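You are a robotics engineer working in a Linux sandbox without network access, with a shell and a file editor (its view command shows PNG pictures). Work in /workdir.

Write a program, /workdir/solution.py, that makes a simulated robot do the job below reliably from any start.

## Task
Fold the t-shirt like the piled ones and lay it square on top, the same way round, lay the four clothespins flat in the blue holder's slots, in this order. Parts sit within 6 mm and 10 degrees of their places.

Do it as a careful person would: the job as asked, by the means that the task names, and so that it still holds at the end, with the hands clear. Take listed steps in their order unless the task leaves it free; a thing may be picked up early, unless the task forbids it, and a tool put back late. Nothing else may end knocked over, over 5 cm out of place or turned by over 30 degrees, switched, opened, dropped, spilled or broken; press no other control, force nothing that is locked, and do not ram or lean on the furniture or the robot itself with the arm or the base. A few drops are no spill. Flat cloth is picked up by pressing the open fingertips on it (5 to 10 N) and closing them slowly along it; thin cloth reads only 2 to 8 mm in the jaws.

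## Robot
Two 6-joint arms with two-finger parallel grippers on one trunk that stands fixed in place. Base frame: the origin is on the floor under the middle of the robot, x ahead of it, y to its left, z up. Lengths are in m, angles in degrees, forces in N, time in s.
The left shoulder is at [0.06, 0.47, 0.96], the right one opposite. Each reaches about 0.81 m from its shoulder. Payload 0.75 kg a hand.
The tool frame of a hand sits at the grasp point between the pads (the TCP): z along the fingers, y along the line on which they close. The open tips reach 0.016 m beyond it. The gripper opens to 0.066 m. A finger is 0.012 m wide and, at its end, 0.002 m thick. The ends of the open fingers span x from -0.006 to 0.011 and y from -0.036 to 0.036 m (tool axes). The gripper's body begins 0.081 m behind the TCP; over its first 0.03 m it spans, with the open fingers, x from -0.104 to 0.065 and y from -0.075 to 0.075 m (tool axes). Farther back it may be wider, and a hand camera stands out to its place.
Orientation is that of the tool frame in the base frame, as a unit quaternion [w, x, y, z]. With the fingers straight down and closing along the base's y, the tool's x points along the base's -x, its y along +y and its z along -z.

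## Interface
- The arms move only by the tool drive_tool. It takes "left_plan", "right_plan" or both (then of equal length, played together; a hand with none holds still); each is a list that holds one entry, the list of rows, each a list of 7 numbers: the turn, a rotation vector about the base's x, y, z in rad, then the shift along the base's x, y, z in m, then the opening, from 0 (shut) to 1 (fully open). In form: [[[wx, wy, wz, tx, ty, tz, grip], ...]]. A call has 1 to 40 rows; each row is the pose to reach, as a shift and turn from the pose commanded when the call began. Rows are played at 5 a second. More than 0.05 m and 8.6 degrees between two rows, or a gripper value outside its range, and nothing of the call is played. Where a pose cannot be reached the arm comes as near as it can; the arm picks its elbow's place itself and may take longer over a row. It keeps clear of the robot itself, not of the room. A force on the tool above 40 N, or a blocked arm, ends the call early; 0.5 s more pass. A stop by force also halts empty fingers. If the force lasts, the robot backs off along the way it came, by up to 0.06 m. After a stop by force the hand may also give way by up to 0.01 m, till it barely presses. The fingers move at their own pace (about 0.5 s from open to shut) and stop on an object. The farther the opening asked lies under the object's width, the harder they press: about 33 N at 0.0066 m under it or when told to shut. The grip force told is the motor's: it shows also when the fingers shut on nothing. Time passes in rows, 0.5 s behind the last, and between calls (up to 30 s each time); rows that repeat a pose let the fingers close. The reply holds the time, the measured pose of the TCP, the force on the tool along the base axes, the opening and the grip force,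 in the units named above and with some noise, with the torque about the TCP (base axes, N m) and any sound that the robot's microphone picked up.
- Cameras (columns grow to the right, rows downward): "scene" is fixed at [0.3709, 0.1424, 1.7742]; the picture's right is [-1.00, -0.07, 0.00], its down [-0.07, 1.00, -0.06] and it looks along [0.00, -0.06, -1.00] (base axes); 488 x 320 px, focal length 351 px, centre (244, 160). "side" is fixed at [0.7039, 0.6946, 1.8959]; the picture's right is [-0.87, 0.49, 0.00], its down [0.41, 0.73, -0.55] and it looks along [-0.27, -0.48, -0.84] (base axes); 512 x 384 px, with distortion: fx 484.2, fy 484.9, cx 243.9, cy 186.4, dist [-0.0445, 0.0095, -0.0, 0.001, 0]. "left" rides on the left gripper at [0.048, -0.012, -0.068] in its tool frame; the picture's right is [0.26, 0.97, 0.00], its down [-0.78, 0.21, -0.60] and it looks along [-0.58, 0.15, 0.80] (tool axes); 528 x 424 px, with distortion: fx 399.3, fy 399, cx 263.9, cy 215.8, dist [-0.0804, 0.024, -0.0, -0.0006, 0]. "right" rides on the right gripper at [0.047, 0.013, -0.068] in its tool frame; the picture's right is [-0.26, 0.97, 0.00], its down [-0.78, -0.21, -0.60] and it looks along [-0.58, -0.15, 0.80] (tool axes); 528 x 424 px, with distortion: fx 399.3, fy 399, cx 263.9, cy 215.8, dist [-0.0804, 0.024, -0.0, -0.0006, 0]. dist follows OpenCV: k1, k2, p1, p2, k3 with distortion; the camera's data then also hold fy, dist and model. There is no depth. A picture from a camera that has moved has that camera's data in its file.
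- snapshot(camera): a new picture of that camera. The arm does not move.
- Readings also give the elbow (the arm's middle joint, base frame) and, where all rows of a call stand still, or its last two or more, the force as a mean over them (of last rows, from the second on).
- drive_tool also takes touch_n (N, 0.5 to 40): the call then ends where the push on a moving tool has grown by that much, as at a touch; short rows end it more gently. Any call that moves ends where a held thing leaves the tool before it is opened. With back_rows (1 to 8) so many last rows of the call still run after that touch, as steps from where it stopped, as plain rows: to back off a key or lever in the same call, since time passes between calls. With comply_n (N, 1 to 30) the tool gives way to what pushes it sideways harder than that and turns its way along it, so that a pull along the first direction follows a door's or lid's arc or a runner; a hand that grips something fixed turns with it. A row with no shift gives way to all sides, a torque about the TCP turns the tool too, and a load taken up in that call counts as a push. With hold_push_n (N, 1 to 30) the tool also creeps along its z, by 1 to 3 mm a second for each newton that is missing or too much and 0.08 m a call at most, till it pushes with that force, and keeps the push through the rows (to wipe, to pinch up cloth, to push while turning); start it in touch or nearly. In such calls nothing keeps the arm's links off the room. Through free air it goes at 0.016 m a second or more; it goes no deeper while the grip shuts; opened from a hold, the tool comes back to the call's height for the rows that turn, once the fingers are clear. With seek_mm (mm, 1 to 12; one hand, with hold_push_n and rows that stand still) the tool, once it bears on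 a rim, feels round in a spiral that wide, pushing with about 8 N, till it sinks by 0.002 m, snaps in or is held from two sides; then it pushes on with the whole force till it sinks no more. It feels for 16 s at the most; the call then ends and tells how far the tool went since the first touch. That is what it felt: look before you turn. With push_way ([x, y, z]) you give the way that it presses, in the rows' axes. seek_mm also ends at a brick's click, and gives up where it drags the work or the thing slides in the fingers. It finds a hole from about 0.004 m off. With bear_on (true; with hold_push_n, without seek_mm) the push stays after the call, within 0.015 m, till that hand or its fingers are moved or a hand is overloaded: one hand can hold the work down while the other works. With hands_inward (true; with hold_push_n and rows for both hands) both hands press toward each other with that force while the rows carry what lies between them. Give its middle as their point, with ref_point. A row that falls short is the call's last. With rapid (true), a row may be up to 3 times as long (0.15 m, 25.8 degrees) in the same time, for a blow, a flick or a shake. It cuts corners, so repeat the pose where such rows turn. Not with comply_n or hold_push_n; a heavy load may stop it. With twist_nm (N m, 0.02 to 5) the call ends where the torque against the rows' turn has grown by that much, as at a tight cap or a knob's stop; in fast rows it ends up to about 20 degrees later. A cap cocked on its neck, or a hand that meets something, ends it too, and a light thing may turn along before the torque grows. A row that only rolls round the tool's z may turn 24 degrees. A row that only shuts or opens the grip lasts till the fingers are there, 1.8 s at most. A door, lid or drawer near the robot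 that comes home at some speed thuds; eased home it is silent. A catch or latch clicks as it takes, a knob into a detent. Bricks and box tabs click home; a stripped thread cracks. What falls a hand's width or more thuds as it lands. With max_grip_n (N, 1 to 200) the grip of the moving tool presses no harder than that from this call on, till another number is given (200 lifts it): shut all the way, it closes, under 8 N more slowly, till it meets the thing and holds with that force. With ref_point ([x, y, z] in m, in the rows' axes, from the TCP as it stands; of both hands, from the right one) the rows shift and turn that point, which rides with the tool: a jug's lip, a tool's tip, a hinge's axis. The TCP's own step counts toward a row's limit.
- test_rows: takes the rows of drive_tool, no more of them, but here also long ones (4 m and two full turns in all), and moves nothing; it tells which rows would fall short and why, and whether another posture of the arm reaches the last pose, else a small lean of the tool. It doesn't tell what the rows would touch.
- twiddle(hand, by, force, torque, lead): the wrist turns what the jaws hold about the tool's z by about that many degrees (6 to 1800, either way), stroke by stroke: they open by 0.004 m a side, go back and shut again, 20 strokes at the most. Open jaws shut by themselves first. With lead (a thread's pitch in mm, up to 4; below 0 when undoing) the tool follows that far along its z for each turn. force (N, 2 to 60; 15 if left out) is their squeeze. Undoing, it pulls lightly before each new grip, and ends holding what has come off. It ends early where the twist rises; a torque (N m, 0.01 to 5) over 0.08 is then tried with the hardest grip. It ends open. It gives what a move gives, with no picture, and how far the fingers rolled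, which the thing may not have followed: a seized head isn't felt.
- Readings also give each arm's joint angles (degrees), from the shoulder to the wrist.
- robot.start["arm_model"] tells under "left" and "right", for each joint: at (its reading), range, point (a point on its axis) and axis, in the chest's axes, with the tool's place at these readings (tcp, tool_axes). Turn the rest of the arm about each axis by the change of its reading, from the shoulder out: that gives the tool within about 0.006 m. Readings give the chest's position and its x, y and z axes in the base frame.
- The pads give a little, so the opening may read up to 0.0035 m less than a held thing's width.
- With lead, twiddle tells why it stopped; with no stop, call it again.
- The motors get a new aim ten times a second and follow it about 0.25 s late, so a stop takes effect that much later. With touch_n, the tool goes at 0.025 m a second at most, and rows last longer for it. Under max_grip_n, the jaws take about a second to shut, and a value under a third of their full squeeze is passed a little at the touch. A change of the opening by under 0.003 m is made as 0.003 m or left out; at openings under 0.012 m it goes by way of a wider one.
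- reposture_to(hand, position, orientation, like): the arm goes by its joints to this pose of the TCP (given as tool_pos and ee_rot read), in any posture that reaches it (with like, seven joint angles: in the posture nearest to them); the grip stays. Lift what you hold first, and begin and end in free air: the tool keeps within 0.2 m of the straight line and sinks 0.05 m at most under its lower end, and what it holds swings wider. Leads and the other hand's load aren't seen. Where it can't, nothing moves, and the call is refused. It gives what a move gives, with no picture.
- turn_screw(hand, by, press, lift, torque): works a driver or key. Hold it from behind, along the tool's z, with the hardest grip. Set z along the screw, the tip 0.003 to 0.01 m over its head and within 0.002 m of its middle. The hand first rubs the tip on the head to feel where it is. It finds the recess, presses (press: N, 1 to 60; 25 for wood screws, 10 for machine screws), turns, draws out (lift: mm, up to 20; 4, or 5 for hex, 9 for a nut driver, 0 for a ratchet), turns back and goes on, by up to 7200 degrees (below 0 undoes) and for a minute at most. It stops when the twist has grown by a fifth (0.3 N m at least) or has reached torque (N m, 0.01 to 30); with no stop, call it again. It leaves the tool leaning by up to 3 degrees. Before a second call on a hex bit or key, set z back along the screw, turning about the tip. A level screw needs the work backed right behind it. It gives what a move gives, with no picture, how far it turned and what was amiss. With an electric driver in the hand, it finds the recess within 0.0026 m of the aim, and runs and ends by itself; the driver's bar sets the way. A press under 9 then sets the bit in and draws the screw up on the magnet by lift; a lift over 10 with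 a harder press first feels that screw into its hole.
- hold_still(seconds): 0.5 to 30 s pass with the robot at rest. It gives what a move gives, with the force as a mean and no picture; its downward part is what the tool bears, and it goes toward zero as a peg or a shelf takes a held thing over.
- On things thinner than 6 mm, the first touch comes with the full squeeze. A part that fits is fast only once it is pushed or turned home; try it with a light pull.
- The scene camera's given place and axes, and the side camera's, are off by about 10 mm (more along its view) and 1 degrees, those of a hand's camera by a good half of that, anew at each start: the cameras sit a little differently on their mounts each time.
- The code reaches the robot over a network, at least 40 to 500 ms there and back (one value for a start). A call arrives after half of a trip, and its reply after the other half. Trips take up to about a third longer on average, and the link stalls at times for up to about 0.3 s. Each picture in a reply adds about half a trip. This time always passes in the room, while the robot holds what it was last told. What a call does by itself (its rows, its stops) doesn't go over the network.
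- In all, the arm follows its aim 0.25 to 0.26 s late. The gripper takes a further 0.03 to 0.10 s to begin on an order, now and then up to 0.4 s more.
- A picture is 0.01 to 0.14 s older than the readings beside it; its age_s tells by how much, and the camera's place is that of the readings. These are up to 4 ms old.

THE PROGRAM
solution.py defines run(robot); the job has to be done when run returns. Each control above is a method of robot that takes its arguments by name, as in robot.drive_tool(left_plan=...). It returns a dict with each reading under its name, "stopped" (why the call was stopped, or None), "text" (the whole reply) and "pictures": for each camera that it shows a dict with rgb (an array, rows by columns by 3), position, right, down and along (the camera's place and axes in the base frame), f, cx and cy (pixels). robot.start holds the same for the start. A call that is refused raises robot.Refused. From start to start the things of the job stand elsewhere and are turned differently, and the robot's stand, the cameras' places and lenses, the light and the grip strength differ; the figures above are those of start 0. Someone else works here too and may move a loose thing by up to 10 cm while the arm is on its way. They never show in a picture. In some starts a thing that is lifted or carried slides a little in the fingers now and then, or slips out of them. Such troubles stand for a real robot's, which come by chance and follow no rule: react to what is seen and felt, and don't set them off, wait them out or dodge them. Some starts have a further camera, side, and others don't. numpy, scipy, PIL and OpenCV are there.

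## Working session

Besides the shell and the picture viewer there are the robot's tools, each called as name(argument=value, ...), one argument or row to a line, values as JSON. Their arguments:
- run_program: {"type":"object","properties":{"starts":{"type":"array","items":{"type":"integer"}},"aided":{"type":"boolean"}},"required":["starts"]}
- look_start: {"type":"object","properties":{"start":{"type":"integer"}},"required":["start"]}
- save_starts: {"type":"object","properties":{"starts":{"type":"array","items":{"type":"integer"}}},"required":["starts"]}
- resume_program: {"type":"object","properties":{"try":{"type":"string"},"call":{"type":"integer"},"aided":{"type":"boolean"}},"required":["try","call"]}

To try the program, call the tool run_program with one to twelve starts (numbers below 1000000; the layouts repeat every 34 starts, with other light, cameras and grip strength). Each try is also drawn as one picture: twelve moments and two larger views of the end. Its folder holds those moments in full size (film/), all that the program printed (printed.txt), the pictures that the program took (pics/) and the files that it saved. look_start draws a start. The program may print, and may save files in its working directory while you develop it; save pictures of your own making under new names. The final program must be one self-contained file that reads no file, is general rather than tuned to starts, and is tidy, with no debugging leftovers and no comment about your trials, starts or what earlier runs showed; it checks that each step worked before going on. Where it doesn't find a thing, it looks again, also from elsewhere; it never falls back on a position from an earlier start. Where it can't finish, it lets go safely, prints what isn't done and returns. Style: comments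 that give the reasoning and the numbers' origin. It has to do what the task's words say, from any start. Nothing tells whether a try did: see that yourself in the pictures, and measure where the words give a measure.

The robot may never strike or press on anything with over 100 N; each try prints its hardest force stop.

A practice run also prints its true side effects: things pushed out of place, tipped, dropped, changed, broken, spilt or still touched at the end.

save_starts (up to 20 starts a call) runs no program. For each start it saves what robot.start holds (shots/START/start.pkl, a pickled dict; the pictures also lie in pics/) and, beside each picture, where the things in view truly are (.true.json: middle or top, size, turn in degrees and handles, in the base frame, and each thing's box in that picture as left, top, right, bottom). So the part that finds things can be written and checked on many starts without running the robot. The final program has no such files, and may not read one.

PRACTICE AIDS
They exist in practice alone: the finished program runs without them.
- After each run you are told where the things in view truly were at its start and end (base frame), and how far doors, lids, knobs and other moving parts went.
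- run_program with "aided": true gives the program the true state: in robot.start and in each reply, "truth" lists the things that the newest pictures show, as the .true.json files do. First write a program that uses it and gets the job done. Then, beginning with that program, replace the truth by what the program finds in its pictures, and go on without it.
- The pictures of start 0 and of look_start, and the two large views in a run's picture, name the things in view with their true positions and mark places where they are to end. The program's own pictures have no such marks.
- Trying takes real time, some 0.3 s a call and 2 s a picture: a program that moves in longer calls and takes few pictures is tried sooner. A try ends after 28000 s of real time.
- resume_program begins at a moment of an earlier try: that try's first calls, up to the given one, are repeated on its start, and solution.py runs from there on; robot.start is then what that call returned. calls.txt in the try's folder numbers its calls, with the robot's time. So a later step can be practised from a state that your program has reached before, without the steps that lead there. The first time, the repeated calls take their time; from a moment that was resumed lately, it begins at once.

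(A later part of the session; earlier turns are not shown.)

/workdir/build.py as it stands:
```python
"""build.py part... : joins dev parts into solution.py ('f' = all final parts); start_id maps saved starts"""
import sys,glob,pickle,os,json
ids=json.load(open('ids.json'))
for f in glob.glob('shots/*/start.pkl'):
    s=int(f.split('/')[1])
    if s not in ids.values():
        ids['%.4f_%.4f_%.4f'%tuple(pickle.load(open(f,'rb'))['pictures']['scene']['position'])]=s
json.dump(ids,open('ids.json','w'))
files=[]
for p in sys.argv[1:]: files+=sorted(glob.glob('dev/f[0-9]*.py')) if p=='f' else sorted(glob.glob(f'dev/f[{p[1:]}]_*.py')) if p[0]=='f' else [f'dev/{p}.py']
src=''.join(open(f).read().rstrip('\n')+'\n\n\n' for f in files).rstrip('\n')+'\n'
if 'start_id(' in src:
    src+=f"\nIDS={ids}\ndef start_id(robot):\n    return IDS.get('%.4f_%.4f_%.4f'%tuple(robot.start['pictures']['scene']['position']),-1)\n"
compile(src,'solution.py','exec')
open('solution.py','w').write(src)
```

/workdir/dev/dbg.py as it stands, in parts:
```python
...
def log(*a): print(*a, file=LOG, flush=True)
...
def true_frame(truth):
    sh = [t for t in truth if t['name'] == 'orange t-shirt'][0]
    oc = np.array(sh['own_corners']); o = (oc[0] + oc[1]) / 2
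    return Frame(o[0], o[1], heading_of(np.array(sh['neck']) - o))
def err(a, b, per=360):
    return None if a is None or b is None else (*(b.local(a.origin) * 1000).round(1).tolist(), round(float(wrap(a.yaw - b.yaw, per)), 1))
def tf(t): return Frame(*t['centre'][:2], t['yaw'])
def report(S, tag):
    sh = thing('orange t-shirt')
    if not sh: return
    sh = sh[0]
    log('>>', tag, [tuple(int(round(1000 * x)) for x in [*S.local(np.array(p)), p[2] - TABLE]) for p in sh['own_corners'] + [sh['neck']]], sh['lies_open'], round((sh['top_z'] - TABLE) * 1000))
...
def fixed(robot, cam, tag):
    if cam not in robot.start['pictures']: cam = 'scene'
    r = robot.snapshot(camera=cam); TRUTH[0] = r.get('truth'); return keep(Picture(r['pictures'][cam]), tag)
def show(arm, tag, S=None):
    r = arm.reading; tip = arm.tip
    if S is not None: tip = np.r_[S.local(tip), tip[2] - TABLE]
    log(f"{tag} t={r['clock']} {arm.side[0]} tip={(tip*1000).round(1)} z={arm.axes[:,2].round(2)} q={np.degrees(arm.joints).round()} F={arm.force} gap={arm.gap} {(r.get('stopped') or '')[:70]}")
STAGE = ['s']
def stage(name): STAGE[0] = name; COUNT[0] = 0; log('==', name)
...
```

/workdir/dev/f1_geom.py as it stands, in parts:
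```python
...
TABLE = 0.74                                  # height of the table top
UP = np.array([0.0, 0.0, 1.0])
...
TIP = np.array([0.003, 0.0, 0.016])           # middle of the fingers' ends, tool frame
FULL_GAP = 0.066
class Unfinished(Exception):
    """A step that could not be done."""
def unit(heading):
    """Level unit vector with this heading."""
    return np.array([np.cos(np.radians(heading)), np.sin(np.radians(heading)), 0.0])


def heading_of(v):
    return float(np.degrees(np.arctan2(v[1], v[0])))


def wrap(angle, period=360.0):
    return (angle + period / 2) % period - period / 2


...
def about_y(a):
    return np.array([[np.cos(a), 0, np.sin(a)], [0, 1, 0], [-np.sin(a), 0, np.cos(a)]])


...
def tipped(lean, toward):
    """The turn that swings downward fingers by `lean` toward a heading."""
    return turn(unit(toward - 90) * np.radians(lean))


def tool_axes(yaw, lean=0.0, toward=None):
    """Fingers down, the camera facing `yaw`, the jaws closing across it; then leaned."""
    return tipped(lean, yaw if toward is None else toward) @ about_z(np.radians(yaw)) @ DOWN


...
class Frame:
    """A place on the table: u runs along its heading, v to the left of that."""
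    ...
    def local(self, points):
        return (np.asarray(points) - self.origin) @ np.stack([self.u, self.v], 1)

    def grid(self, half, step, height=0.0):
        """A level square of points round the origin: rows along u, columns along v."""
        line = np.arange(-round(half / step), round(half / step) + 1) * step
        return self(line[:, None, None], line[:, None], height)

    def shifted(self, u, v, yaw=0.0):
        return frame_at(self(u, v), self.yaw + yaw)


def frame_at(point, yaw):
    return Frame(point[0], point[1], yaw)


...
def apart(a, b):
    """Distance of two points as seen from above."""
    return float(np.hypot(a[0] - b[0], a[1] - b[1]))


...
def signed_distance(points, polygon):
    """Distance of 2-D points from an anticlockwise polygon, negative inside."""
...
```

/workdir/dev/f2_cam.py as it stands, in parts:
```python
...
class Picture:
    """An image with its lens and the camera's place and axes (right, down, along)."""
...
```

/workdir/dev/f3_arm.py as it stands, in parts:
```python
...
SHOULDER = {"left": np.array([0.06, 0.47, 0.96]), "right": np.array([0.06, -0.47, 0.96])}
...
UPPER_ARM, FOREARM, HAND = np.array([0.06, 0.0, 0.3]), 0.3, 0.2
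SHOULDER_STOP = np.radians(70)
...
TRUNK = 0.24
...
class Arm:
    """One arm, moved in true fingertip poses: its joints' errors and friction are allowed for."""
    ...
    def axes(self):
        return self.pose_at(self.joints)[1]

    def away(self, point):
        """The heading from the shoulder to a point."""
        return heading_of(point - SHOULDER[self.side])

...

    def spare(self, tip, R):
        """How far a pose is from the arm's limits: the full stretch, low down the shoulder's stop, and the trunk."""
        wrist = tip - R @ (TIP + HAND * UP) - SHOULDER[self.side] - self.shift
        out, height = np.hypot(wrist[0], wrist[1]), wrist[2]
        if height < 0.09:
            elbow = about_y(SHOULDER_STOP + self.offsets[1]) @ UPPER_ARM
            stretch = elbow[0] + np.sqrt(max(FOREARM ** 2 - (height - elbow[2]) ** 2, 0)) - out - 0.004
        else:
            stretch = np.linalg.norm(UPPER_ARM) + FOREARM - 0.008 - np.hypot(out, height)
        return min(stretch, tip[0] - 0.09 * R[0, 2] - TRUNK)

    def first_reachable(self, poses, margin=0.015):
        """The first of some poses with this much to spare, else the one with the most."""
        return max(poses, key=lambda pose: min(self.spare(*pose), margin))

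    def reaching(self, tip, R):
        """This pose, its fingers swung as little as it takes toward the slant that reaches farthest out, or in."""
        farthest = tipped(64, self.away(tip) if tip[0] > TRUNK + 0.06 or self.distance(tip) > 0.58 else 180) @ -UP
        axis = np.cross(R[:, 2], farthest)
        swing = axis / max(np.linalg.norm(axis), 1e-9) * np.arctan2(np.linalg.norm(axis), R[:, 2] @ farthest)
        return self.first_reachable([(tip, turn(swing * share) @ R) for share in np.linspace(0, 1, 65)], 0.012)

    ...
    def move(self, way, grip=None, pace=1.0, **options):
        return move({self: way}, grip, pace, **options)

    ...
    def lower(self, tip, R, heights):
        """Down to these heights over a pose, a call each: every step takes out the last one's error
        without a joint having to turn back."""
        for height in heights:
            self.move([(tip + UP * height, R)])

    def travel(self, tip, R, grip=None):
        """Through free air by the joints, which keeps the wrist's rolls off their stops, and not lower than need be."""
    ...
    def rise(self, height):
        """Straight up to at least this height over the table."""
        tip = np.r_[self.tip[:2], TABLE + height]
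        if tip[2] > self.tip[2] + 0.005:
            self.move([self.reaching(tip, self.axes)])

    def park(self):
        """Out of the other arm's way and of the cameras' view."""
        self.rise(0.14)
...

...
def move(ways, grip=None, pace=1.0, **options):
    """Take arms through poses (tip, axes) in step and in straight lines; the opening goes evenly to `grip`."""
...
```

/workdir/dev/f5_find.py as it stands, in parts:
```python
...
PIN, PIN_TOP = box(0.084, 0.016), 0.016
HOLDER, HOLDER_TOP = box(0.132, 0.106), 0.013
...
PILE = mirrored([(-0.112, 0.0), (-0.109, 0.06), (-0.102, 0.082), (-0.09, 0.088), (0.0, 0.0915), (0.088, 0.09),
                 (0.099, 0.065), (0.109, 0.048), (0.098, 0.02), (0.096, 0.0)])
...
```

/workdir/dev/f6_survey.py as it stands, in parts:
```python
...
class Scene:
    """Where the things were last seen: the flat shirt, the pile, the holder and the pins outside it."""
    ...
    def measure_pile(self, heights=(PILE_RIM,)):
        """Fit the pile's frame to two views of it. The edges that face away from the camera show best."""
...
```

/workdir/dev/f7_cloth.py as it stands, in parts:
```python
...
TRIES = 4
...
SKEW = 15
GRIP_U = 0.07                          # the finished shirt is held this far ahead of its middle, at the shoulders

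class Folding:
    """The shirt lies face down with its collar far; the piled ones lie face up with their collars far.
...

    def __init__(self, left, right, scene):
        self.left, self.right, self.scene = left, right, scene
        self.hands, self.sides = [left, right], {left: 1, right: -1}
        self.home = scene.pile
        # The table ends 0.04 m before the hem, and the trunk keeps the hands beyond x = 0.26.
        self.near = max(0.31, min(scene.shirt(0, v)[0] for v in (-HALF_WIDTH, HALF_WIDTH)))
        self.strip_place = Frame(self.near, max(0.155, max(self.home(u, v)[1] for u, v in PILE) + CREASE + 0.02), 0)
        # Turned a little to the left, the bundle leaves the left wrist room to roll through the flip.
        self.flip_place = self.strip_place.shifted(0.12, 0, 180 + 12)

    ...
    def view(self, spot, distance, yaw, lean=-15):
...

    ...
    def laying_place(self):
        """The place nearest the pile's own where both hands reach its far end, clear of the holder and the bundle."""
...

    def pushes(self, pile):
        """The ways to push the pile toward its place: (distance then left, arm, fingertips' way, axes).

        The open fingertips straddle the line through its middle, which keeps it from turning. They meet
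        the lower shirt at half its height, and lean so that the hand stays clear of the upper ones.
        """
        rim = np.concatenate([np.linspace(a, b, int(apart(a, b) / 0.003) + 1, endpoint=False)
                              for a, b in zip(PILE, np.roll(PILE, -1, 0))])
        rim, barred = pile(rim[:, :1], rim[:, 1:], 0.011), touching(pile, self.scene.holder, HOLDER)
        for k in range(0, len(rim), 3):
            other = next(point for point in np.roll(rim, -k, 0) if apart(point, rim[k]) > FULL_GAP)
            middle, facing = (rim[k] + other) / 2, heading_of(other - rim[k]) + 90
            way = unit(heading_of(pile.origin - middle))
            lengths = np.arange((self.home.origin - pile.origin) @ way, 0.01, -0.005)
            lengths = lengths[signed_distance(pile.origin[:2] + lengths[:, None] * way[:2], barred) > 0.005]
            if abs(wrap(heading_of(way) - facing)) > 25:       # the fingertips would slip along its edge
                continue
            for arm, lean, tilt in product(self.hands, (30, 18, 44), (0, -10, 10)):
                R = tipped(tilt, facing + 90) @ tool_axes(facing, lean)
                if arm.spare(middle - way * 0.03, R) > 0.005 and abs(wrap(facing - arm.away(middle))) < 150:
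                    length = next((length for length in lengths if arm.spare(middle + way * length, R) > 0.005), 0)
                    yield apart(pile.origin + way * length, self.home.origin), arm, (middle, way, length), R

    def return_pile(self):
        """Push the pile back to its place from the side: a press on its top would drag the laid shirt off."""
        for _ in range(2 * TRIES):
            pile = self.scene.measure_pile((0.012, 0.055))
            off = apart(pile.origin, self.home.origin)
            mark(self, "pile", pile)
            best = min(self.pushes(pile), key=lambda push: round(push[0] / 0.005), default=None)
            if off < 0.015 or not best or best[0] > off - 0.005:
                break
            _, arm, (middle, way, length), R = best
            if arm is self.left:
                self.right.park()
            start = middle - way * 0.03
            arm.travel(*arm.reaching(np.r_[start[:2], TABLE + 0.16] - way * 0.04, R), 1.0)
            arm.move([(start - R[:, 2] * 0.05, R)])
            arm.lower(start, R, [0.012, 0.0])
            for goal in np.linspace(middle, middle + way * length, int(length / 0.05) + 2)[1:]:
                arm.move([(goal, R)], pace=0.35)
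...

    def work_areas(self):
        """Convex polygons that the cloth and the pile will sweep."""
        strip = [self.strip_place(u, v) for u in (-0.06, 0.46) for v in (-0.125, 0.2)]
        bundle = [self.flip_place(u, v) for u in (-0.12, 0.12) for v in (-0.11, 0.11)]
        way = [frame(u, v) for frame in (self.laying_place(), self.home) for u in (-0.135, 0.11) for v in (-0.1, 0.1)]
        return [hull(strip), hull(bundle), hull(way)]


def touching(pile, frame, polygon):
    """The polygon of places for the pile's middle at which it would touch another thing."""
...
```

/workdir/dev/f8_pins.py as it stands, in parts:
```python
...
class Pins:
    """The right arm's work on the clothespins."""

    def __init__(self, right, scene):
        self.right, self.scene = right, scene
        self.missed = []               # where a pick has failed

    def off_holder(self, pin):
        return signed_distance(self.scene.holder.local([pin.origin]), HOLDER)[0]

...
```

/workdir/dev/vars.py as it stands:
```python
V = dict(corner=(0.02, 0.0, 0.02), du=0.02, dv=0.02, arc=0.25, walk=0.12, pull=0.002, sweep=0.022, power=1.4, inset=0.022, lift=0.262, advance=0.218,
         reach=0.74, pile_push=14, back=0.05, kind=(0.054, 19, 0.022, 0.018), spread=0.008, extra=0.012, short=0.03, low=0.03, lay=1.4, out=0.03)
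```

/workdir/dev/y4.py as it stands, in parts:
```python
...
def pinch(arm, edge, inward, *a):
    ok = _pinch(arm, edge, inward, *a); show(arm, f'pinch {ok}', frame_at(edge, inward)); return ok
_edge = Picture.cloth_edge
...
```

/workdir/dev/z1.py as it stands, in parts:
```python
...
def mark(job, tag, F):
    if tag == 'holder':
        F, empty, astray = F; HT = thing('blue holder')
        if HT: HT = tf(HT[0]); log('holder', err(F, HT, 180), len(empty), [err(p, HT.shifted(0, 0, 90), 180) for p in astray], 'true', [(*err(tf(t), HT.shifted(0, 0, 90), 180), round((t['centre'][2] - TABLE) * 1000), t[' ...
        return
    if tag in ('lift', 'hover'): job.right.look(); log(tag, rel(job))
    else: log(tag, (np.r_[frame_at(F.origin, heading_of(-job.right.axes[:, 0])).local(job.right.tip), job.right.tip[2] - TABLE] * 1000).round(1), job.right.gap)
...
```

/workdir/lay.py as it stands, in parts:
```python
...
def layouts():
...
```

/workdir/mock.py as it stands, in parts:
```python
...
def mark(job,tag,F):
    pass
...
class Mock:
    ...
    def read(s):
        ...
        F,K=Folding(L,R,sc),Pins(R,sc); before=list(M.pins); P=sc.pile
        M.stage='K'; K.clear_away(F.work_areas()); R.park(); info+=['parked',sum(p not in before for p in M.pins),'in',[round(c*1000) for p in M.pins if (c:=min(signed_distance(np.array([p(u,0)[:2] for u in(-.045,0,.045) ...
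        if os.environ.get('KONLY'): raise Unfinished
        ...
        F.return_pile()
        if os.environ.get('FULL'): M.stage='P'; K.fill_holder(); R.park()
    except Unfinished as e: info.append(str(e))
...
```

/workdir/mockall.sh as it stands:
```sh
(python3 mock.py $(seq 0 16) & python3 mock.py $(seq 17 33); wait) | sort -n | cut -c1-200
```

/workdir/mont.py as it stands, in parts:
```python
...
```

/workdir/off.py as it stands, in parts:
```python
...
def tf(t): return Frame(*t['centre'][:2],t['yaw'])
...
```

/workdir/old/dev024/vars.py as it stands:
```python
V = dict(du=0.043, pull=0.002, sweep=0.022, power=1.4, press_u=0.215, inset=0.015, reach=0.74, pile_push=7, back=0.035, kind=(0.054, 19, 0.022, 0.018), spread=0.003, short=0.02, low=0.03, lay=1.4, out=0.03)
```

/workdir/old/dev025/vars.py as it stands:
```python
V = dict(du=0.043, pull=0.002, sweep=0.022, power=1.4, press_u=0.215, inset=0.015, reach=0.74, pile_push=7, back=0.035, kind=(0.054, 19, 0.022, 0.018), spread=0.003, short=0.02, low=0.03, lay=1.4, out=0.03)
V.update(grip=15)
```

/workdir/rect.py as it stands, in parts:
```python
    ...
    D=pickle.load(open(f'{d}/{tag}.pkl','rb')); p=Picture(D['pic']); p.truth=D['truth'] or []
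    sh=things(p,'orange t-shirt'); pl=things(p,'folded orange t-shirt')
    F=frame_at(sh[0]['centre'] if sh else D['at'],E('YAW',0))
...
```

```bash
cd /workdir; cat > t.py <<'E'
exec(open('off.py').read()); exec(open('dev/vars.py').read()); import lay
V['reach']=float(sys.argv[1]); MAXSLIP=float(sys.argv[2])
rd={'left_finger_gap':.06,'right_finger_gap':.06}; L,R=Arm(None,'left',rd),Arm(None,'right',rd)
def spare(arm,tips,Rt):
    w=tips-Rt@(TIP+HAND*UP)-SHOULDER[arm.side]; out=np.hypot(w[...,0],w[...,1]); h=w[...,2]; e=about_y(SHOULDER_STOP)@UPPER_ARM
    return e[0]+np.sqrt(FOREARM**2-(h-e[2])**2)-out-0.004
for k,l in sorted(lay.layouts().items()):
    if l['P'] is None or not l['holder']: continue
    sc=Scene.__new__(Scene); vars(sc).update(shirt=l['S'],pile=l['P'],holder=tf(l['holder'][0])); F=Folding(L,R,sc); home=l['P']; G=F.laying_place()
    step=0.005; A=frame_at(home.origin,0); P=A.grid(0.25,step); n=len(P)
    free=signed_distance(P.reshape(-1,3)[:,:2],touching(home,sc.holder,HOLDER)).reshape(n,n)>0.004
    rim=np.concatenate([np.linspace(a,b,int(apart(a,b)/0.003)+1,endpoint=False) for a,b in zip(PILE,np.roll(PILE,-1,0))]); rim=home(rim[:,:1],rim[:,1:],0.011)-home.origin*[1,1,1]; types=[]
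    for i in range(0,len(rim),3):
        o=next(p for p in np.roll(rim,-i,0) if apart(p,rim[i])>FULL_GAP); m,f=(rim[i]+o)/2,heading_of(o-rim[i])+90; h=heading_of(-m)
        if abs(wrap(h-f))>MAXSLIP: continue
        for arm in (L,R):
            ok=np.max([spare(arm,P+m,tipped(t,f+90)@tool_axes(f,le)) for le in(18,30,44) for t in(-10,0,10)],0)>0.005
            types.append((arm.side[0],h,ok&free))
    cur=np.zeros((n,n),bool); c=np.round((G.origin-home.origin)[:2]/step).astype(int)+n//2; cur[c[0],c[1]]=1; D=np.linalg.norm((P-home.origin)[...,:2],axis=-1); res=[round(D[cur].min()*1000)]
    for depth in range(4):
        new=cur.copy()
        for a,h,ok in types:
            pts=np.argwhere(cur&ok).astype(float)
            for s in range(1,45):
                if not len(pts): break
                pts=pts+unit(h)[:2]; q=np.round(pts).astype(int); m=(q>=0).all(1)&(q<n).all(1); pts,q=pts[m],q[m]; m=ok[q[:,0],q[:,1]]; pts,q=pts[m],q[m]; new[q[:,0],q[:,1]]=1
        cur=new; res.append(round(D[cur].min()*1000))
    print(k,home.origin[:2].round(2).tolist(),round(home.yaw),res,end=' | ' if k%2==0 else '\n')
E
python3 t.py 0.74 25 > /tmp/a & python3 t.py 0.755 35 > /tmp/b; wait; cat /tmp/a; echo; cat /tmp/b
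```

```text
0 [0.68, -0.06] 31 [70, 0, 0, 0, 0] | 1 [0.61, -0.22] -10 [156, 0, 0, 0, 0]
2 [0.66, -0.13] -3 [121, 11, 7, 0, 0] | 3 [0.62, -0.21] 17 [112, 62, 36, 0, 0]
4 [0.61, -0.22] 0 [149, 5, 0, 0, 0] | 5 [0.59, -0.19] -5 [106, 5, 0, 0, 0]
6 [0.6, -0.25] 11 [138, 11, 0, 0, 0] | 7 [0.73, -0.2] 6 [207, 45, 0, 0, 0]
8 [0.67, -0.24] 10 [174, 49, 11, 0, 0] | 9 [0.51, -0.2] 3 [56, 0, 0, 0, 0]
10 [0.58, -0.19] 17 [71, 11, 0, 0, 0] | 12 [0.63, -0.22] 10 [131, 22, 0, 0, 0] | 13 [0.62, -0.1] -5 [78, 5, 0, 0, 0]
14 [0.65, -0.18] -5 [156, 39, 5, 0, 0] | 15 [0.7, -0.1] -6 [137, 5, 0, 0, 0]
16 [0.62, -0.16] 10 [85, 15, 0, 0, 0] | 17 [0.63, -0.22] 20 [117, 11, 0, 0, 0]
18 [0.58, -0.1] -25 [92, 5, 0, 0, 0] | 19 [0.69, -0.17] 23 [127, 70, 40, 25, 18]
20 [0.59, -0.25] 1 [144, 56, 35, 32, 32] | 21 [0.64, -0.16] 1 [128, 34, 0, 0, 0]
22 [0.64, -0.2] 2 [151, 60, 11, 5, 0] | 23 [0.65, -0.21] 5 [158, 67, 16, 0, 0]
24 [0.53, -0.2] 4 [65, 10, 0, 0, 0] | 25 [0.66, -0.24] 1 [184, 14, 0, 0, 0]
26 [0.63, -0.07] 26 [20, 0, 0, 0, 0] | 27 [0.54, -0.14] 1 [41, 0, 0, 0, 0]
28 [0.64, -0.21] -2 [163, 56, 43, 32, 28] | 30 [0.59, -0.14] -15 [96, 0, 0, 0, 0] | 31 [0.69, -0.15] 1 [156, 51, 0, 0, 0]
32 [0.7, -0.2] -7 [202, 25, 21, 14, 7] | 33 [0.6, -0.14] -15 [107, 5, 0, 0, 0]

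0 [0.68, -0.06] 31 [58, 0, 0, 0, 0] | 1 [0.61, -0.22] -10 [145, 5, 0, 0, 0]
2 [0.66, -0.13] -3 [106, 21, 0, 0, 0] | 3 [0.62, -0.21] 17 [93, 22, 0, 0, 0]
4 [0.61, -0.22] 0 [127, 5, 0, 0, 0] | 5 [0.59, -0.19] -5 [92, 5, 0, 0, 0]
6 [0.6, -0.25] 11 [124, 5, 0, 0, 0] | 7 [0.73, -0.2] 6 [191, 56, 25, 0, 0]
8 [0.67, -0.24] 10 [156, 22, 5, 0, 0] | 9 [0.51, -0.2] 3 [36, 0, 0, 0, 0]
10 [0.58, -0.19] 17 [60, 0, 0, 0, 0] | 12 [0.63, -0.22] 10 [117, 25, 0, 0, 0] | 13 [0.62, -0.1] -5 [65, 0, 0, 0, 0]
14 [0.65, -0.18] -5 [142, 34, 5, 0, 0] | 15 [0.7, -0.1] -6 [125, 5, 0, 0, 0]
16 [0.62, -0.16] 10 [72, 5, 0, 0, 0] | 17 [0.63, -0.22] 20 [99, 0, 0, 0, 0]
18 [0.58, -0.1] -25 [72, 0, 0, 0, 0] | 19 [0.69, -0.17] 23 [113, 49, 25, 18, 10]
20 [0.59, -0.25] 1 [134, 39, 27, 25, 21] | 21 [0.64, -0.16] 1 [106, 28, 5, 0, 0]
22 [0.64, -0.2] 2 [137, 56, 27, 5, 0] | 23 [0.65, -0.21] 5 [140, 57, 25, 0, 0]
24 [0.53, -0.2] 4 [47, 5, 0, 0, 0] | 25 [0.66, -0.24] 1 [163, 5, 0, 0, 0]
26 [0.63, -0.07] 26 [11, 0, 0, 0, 0] | 27 [0.54, -0.14] 1 [22, 0, 0, 0, 0]
28 [0.64, -0.21] -2 [151, 52, 35, 32, 28] | 30 [0.59, -0.14] -15 [75, 0, 0, 0, 0] | 31 [0.69, -0.15] 1 [135, 35, 5, 0, 0]
32 [0.7, -0.2] -7 [184, 35, 21, 14, 7] | 33 [0.6, -0.14] -15 [96, 0, 0, 0, 0]
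```

```bash
cd /workdir; python3 - <<'E'
s=open('dev/f3_arm.py').read()
a=s.index('    def spare(self'); b=s.index('    def first_reachable')
s=s[:a]+'''    def spare(self, tip, R):
        """How far a pose is from the arm's limits: the full stretch, low down the shoulder's stop, and the trunk."""
        wrist = tip - R @ (TIP + HAND * UP) - SHOULDER[self.side] - self.shift
        out, height = np.hypot(wrist[..., 0], wrist[..., 1]), wrist[..., 2]
        elbow = about_y(SHOULDER_STOP + self.offsets[1]) @ UPPER_ARM
        low = elbow[0] + np.sqrt(np.maximum(FOREARM ** 2 - (height - elbow[2]) ** 2, 0)) - 0.004 - out
        high = np.linalg.norm(UPPER_ARM) + FOREARM - 0.008 - np.hypot(out, height)
        return np.minimum(np.where(height < 0.09, low, high), tip[..., 0] - 0.09 * R[0, 2] - TRUNK)

'''+s[b:]
open('dev/f3_arm.py','w').write(s)

s=open('dev/f7_cloth.py').read()
a=s.index('    def pushes(self'); b=s.index('    def work_areas')
s=s[:a]+'''    def pushes(self, pile):
        """The ways to push the pile from the side that it is to move away from.

        The open fingertips straddle the line through its middle, which keeps it from turning. They meet
        the lower shirt at half its height, and lean so that the hand stays clear of the upper ones.
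        """
        rim = np.concatenate([np.linspace(a, b, int(apart(a, b) / 0.003) + 1, endpoint=False)
                              for a, b in zip(PILE, np.roll(PILE, -1, 0))])
        rim = pile(rim[:, :1], rim[:, 1:], 0.011) - pile.origin
        for k, arm in product(range(0, len(rim), 3), self.hands):
            other = next(point for point in np.roll(rim, -k, 0) if apart(point, rim[k]) > FULL_GAP)
            touch, facing = (rim[k] + other) / 2, heading_of(other - rim[k]) + 90
            way, ends = unit(heading_of(-touch)), np.array([pile.origin, self.home.origin]) + touch
            # More than 30 degrees off square, the fingertips would slip along the edge.
            if way @ (ends[1] - ends[0]) > 0 and way @ unit(facing) > 0.866 and abs(wrap(facing - arm.away(ends[1]))) < 150:
                choice = [tipped(tilt, facing + 90) @ tool_axes(facing, lean) for tilt in (0, -10, 10) for lean in (30, 18, 44)]
                yield Push(arm, touch, way, max(choice, key=lambda R: min(*arm.spare(ends, R), 0.03)))

    def next_push(self, pile):
        """The first of up to four pushes that bring the pile nearest to its place, and its length; or None.

        Each hand reaches only some pushes, so the straight way may be a dead end.
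        """
        step, best = 0.005, None
        places = frame_at(pile.origin, 0).grid(0.24, step)
        here = (len(places) // 2,) * 2
        free = np.linalg.norm(places - pile.origin, axis=-1) < 0.23
        for thing in [(self.scene.holder, HOLDER)] + [(pin, PIN) for pin in self.scene.loose]:
            clearance = signed_distance(places.reshape(-1, 3)[:, :2], touching(pile, *thing)).reshape(free.shape)
            free &= clearance >= min(clearance[here] - 0.003, 0.005)
        pushes = [(push, free & (push.arm.spare(places + push.touch, push.axes) > 0.005)) for push in self.pushes(pile)]
        cost = np.maximum(np.linalg.norm(places - self.home.origin, axis=-1), 0.003)
        for _ in range(4):
            after = cost + 0.004       # a push that gains less is not worth making
            for push, able in pushes:
                going = able & (push.arm.spare(places + push.touch - push.way * RUN_UP, push.axes) > 0)
                for cells in range(1, 40):
                    back = -np.round(cells * push.way[:2]).astype(int)
                    going = going & np.roll(able, back, (0, 1))
                    then = np.where(going, np.roll(after, back, (0, 1)), np.inf)
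                    if then[here] < cost[here]:
                        best = push, cells * step
                    cost = np.minimum(cost, then)
        return best

    def return_pile(self):
        """Push the pile back to its place from the side: a press on its top would drag the laid shirt off."""
        for _ in range(2 * TRIES):
            pile = self.scene.measure_pile((0.012, 0.055))
            off = apart(pile.origin, self.home.origin)
            mark(self, "pile", pile)
            best = off > 0.012 and self.next_push(pile)
            if not best:
                break
            (arm, touch, way, R), length = best
            start, first = pile.origin + touch - way * RUN_UP, pile.origin + touch
            if arm is self.left:
                self.right.park()
            arm.travel(*arm.reaching(start - way * 0.04 + UP * 0.15, R), 1.0)
            arm.move([arm.reaching(start - R[:, 2] * 0.05, R)])
            arm.lower(start, R, [0.012, 0.0])
            for tip in np.linspace(first, first + way * length, int(length / 0.05) + 2)[1:]:
                arm.move([(tip, R)], pace=0.35)
            arm.move([(tip - way * RUN_UP, R), arm.reaching(tip - way * RUN_UP - R[:, 2] * 0.07, R)])
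            self.scene.pile = frame_at(pile.origin + way * length, pile.yaw)
            if arm is self.left:
                arm.park()
        if off > 0.04:
            raise Unfinished("no hand reaches to push it farther")

'''+s[b:]
s=s.replace('''GRIP_U = 0.07 ''','''RUN_UP = 0.025                         # the fingertips come down this far short of the pile that they are to push
Push = namedtuple("Push", "arm touch way axes")    # `touch` is where they meet it, from its middle
GRIP_U = 0.07 ''')
open('dev/f7_cloth.py','w').write(s)
E
time BONLY=1 bash mockall.sh | cut -c1-130 | paste - - 
```

```text
0 parked 2 in [] y 0.17 [71, 2] 52 8 218 {}	1 parked 2 in [] y 0.16 [158, 3] 55 8 262 {}
2 parked 3 in [] y 0.16 [122, 117, 30, 12] 92 14 447 {}	3 parked 1 in [] y 0.16 [112, 89, 80, 64, 12] 67 12 486 {}
4 parked 3 in [] y 0.16 [149, 6] 72 10 344 {}	5 parked 2 in [] y 0.16 [106, 1] 53 8 245 {'K:rnear': -249}
6 parked 1 in [] y 0.16 [139, 5] 35 6 222 {}	7 parked 1 in [-1] y 0.16 [205, 156, 144, 7] 58 10 394 {}
8 parked 1 in [] y 0.16 [175, 151, 142, 128, 103, 82, 6] 85 16 632 {}	9 parked 2 in [] y 0.16 [54, 3] 54 8 289 {'K:rnear': -250, 'B:rJ6': 115}
10 parked 1 in [] y 0.16 [72, 6] 34 6 220 {}	11 incomplete
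12 parked 1 in [] y 0.16 [130, 102, 5] 46 8 299 {}	13 parked 2 in [] y 0.16 [78, 4] 55 8 292 {'K:rnear': -254, 'B:lstep': 33}
14 parked 2 in [] y 0.16 [156, 147, 61, 11] 75 12 454 {}	15 parked 2 in [-3] y 0.16 [136, 6] 53 8 250 {}
16 parked 2 in [] y 0.16 [86, 76, 6] 63 10 363 {}	17 parked 0 in [] y 0.16 [117, 3] 16 4 142 {}
18 parked 3 in [] y 0.16 [92, 5] 73 10 321 {}	19 parked 1 in [] y 0.16 no hand reaches to push it farther [126, 108, 92, 75, 38] 68 12 502 {}
20 parked 2 in [] y 0.16 no hand reaches to push it farther [144, 141, 42] 62 10 327 {}	21 parked 3 in [] y 0.16 [128, 92, 3] 83 12 416 {}
22 parked 3 in [] y 0.16 [153, 122, 103, 87, 51, 13] 113 18 664 {}	23 parked 2 in [0] y 0.16 [161, 150, 130, 102, 8] 85 14 552 {}
24 parked 2 in [] y 0.16 [63, 56, 1] 63 10 350 {'B:rJ6': 111}	25 parked 2 in [] y 0.16 [184, 3] 54 8 271 {}
26 parked 3 in [] y 0.16 [22, 2] 69 10 284 {}	27 parked 3 in [] y 0.16 [41, 2] 71 10 338 {}
28 parked 1 in [-2, -12] y 0.16 no hand reaches to push it farther [163, 118, 74, 46] 57 10 383 {}	29 incomplete
30 parked 1 in [] y 0.16 [94, 3] 36 6 228 {'B:lstep': 62}	31 parked 4 in [] y 0.16 [156, 140, 113, 98, 3] 121 18 660 {}
32 parked 2 in [-3] y 0.16 [200, 188, 106, 27] 74 12 420 {}	33 parked 1 in [] y 0.16 [108, 4] 38 6 240 {}
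real	1m56.874s
user	3m27.441s
sys	0m10.205s
```

```bash
cd /workdir; python3 - <<'E'
s=open('dev/f7_cloth.py').read()
a=s.index('        for k, arm in product(range(0, len(rim), 3)'); b=s.index('    def next_push')
s=s[:a]+'''        # A tilt adds reach. These keep both fingertips within 6 mm of one height.
        for k, arm, (gap, tilt) in product(range(0, len(rim), 4), self.hands, ((FULL_GAP, 10), (0.03, 24))):
            other = next(point for point in np.roll(rim, -k, 0) if apart(point, rim[k]) > gap)
            touch, facing = (rim[k] + other) / 2, heading_of(other - rim[k]) + 90
            way, ends = unit(heading_of(-touch)), np.array([pile.origin, self.home.origin]) + touch
            # More than 32 degrees off square, the fingertips would slip along the edge.
            if way @ (ends[1] - ends[0]) > 0 and way @ unit(facing) > 0.85 and abs(wrap(facing - arm.away(ends[1]))) < 150:
                choice = [tipped(tilt * sign, facing + 90) @ tool_axes(facing, lean) for sign in (0, -1, 1) for lean in (30, 18, 42)]
                yield Push(arm, touch, way, max(choice, key=lambda R: min(*arm.spare(ends, R), 0.03)), gap)

'''+s[b:]
s=s.replace('"arm touch way axes")    #','"arm touch way axes gap")    #')
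s=s.replace('''            after = cost + 0.004       # a push that gains less is not worth making
            for push, able in pushes:
''','''            before = cost
            for push, able in pushes:
                after = before + (0.005 if push.gap == FULL_GAP else 0.008)    # it has to gain this much; narrow jaws steer worse
''')
s=s.replace("(arm, touch, way, R), length = best","(arm, touch, way, R, gap), length = best").replace("UP * 0.15, R), 1.0)","UP * 0.15, R), gap / FULL_GAP)")
open('dev/f7_cloth.py','w').write(s)
E
sed -i 's/reach=0.74,/reach=0.745,/' dev/vars.py
time BONLY=1 bash mockall.sh | sed 's/parked.*y 0.1[0-9]//' | cut -c1-130 | paste - - 
```

```text
0  [71, 3] 52 8 218 {}	1  [153, 5] 55 8 254 {'B:rJ6': 110}
2  [120, 45, 4] 65 10 342 {}	3  [104, 6] 35 6 201 {}
4  [141, 7] 72 10 341 {}	5  [103, 2] 53 8 243 {'K:rnear': -249}
6  [130, 3] 35 6 224 {'B:rJ6': 112}	7  [205, 155, 4] 47 8 299 {}
8  [170, 2] 36 6 204 {}	9  [45, 4] 53 8 285 {'K:rnear': -250, 'B:rJ6': 114}
10  [67, 3] 34 6 219 {}	11 incomplete
12  [127, 5] 35 6 207 {'B:rJ6': 110}	13  [72, 2] 55 8 291 {'K:rnear': -254}
14  [149, 130, 5] 64 10 367 {}	15  [136, 2] 53 8 248 {}
16  [85, 6] 52 8 263 {}	17  [112, 5] 16 4 135 {}
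18  [81, 1] 54 8 317 {'K:rnear': -247}	19  [121, 102, 89, 82, 64, 38, 26] 103 18 714 {}
20  [139, 95, 57, 15, 34, 2] 92 16 608 {}	21  [122, 100, 6] 82 12 407 {}
22  [148, 102, 11] 84 12 401 {}	23  [157, 125, 90, 50, 3] 83 14 539 {}
24  [63, 2] 54 8 276 {'B:rJ6': 111, 'B:lstep': 24}	25  [177, 2] 36 6 216 {}
26  [20, 1] 69 10 272 {}	27  [32, 2] 72 10 346 {}
28  [156, 150, 84, 36] 55 10 345 {}	29 incomplete
30  [89, 1] 36 6 232 {}	31  [149, 103, 2] 101 14 463 {}
32  [198, 193, 121, 10] 76 12 470 {}	33  [103, 3] 37 6 227 {'B:lstep': 49}
real	3m1.794s
user	4m49.981s
sys	0m12.352s
```

```bash
cd /workdir; sed -i 's/best = off > 0.012 and/best = off > 0.015 and/' dev/f7_cloth.py; cat > dev/hooks.py <<'E'
JOB = {}
def staged(cls, name, tag):
    f = getattr(cls, name)
    def g(self, *a):
        stage(tag if isinstance(tag, str) else tag(*a)); JOB[cls.__name__] = self; return f(self, *a)
    setattr(cls, name, g)
for n, t in dict(fold_side=lambda s, side: 'L' if side > 0 else 'R', bring_in_right_cuff='D', bring_in_strip='W', fold_hem='H', turn_round='T', bring_in_pile='M', lay_on_pile='Y').items(): staged(Folding, n, t)
staged(Scene, '__init__', 'S'); staged(Pins, 'clear_away', 'K'); staged(Pins, 'fill_holder', 'P')
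def true_piles():
    return [tf(t).shifted(0, 0, 90) for t in sorted(thing('folded orange t-shirt'), key=lambda t: -t['centre'][2])]
def beauty(job, tag):
    R, P = job.right, job.scene.pile; stage(tag)
    R.view(P(-0.02, 0, 0.06), 0.36, P.yaw, -22); T = true_piles()
    if T: T = Frame(*T[0].origin[:2], wrap(T[0].yaw, 180)); report(T, tag); log('  centre', err(frame_at(thing('orange t-shirt')[0]['centre'], 0), T)[:2], 'pile', err(T, job.home), 'believed', err(P, T), 'lower', [err(t, T, 180) for t in true_piles()[1:]])
    if tag == 'E': R.view(P(0, 0, 0.06), 0.27, P.yaw + 5, 45); R.rise(0.2); R.view(P(0, 0, 0.06), 0.27, P.yaw + 75, 45); R.rise(0.2)
_ret = Folding.return_pile
def return_pile(self):
    beauty(self, 'E'); stage('B')
    try: _ret(self)
    finally: beauty(self, 'F')
Folding.return_pile = return_pile
_next = Folding.next_push
def next_push(self, pile):
    b = _next(self, pile); log('  push', b and (b[0].arm.side, round(heading_of(b[0].way)), b[0].gap, b[0].axes[:, 2].round(2), b[1])); return b
Folding.next_push = next_push
def mark(job, tag, F):
    robot = job.right.robot
    if tag == 'holder':
        F, empty, astray = F; HT = thing('blue holder')
        if HT: HT = tf(HT[0]); log('holder', err(F, HT, 180), len(empty), [err(p, HT.shifted(0, 0, 90), 180) for p in astray], 'true', [(*err(tf(t), HT.shifted(0, 0, 90), 180), round((t['centre'][2] - TABLE) * 1000), t['tilt']) for t in thing('clothespin') if apart(t['centre'], HT.origin) < 0.08])
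    elif tag == 'pile': log('pile', err(F, job.home), [err(t, F, 180) for t in true_piles()])
    elif isinstance(job, Folding):
        name = STAGE[0] + tag; fixed(robot, 'side', name)
        if not thing('orange t-shirt'): fixed(robot, 'scene', name + 's')
        report(F, name)
        if tag not in ('corner', 'cuff'): show(job.left, tag, F); show(job.right, tag, F)
_pinch = pinch
def pinch(arm, grip):
    ok = _pinch(arm, grip); show(arm, f'pinch {ok}', frame_at(grip.edge, grip.inward)); return ok
_edge = Picture.cloth_edge
def cloth_edge(self, near, inward, h):
    e = _edge(self, near, inward, h); log('  edge', None if e is None else round(1000 * frame_at(near, inward).local(e)[0], 1)); return e
Picture.cloth_edge = cloth_edge
_fit = fit_outline
def fit_outline(ps, kind, frame, polygon, *a, **k):
    f = _fit(ps, kind, frame, polygon, *a, **k)
    if kind == 'cloth': log('  fit', err(f, frame), (np.ptp(f.outline, axis=0) * 1000).round(), round(f.support, 2), f.origin[:2].round(3), round(f.yaw, 1))
    return f
fit_outline.__defaults__ = None
_pick = Pins.pick
def pick(self, pin, *a):
    m = _pick(self, pin, *a); log('pick', pin.origin[:2].round(3), m and (round(m[0] * 1000, 1), round(m[1])), self.right.gap); return m
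Pins.pick = pick
_run = run
@guarded
def run(robot):
    V.update(VARIANTS.get(start_id(robot), {})); log(VARIANTS.get(start_id(robot))); stage('C'); _run(robot)
E
sed -i 's/round(float(wrap(a.yaw - b.yaw, per)), 1))/float(round(wrap(a.yaw - b.yaw, per), 1)))/' dev/dbg.py
cat > dev/y6.py <<'E'
VARIANTS = {3: dict(lift=0.27, advance=0.23), 7: dict(du=0.035, inset=0.03, pile_push=20), 8: dict(du=0.005, inset=0.015, pile_push=20), 9: dict(corner=(0.02, -0.01, 0.01), extra=0.02),
            19: dict(corner=(0.05, 0, 0.02), low=0.02), 20: dict(corner=(0.02, 0, 0.03), dv=0.03, lay=1.1), 24: dict(corner=(0.02, 0, 0.01), du=0.035, dv=0.01, inset=0.03, pull=0.006),
            25: dict(corner=(0.05, -0.015, 0.015), du=0.03, power=1.1, pile_push=10), 28: dict(corner=None, du=0.01), 14: dict(corner=None, du=-0.005), 2: dict(corner=None, du=0.043, arc=0.35),
            30: dict(corner=(0.012, 0, 0.02), arc=0.33, back=0.06)}
E
python3 build.py f dbg vars hooks y6; FULL=1 python3 mock.py 9 20
```

```text
9 parked 2 in [] y 0.16 [45, 4] 373 73 2120 {'C:rnear': -194, 'S:rJ6': 133, 'K:rJ6': 113, 'K:rnear': -250, 'L:lnear': -232, 'D:lnear': -232, 'R:lnear': -231, 'W:lnear': -233, 'M:rJ6': 114, 'B:rJ6': 114, 'P:rnear': -238}
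20 parked 2 in [] y 0.16 [139, 95, 58, 15] 385 75 2237 {'C:rnear': -251, 'S:rJ6': 127}
```

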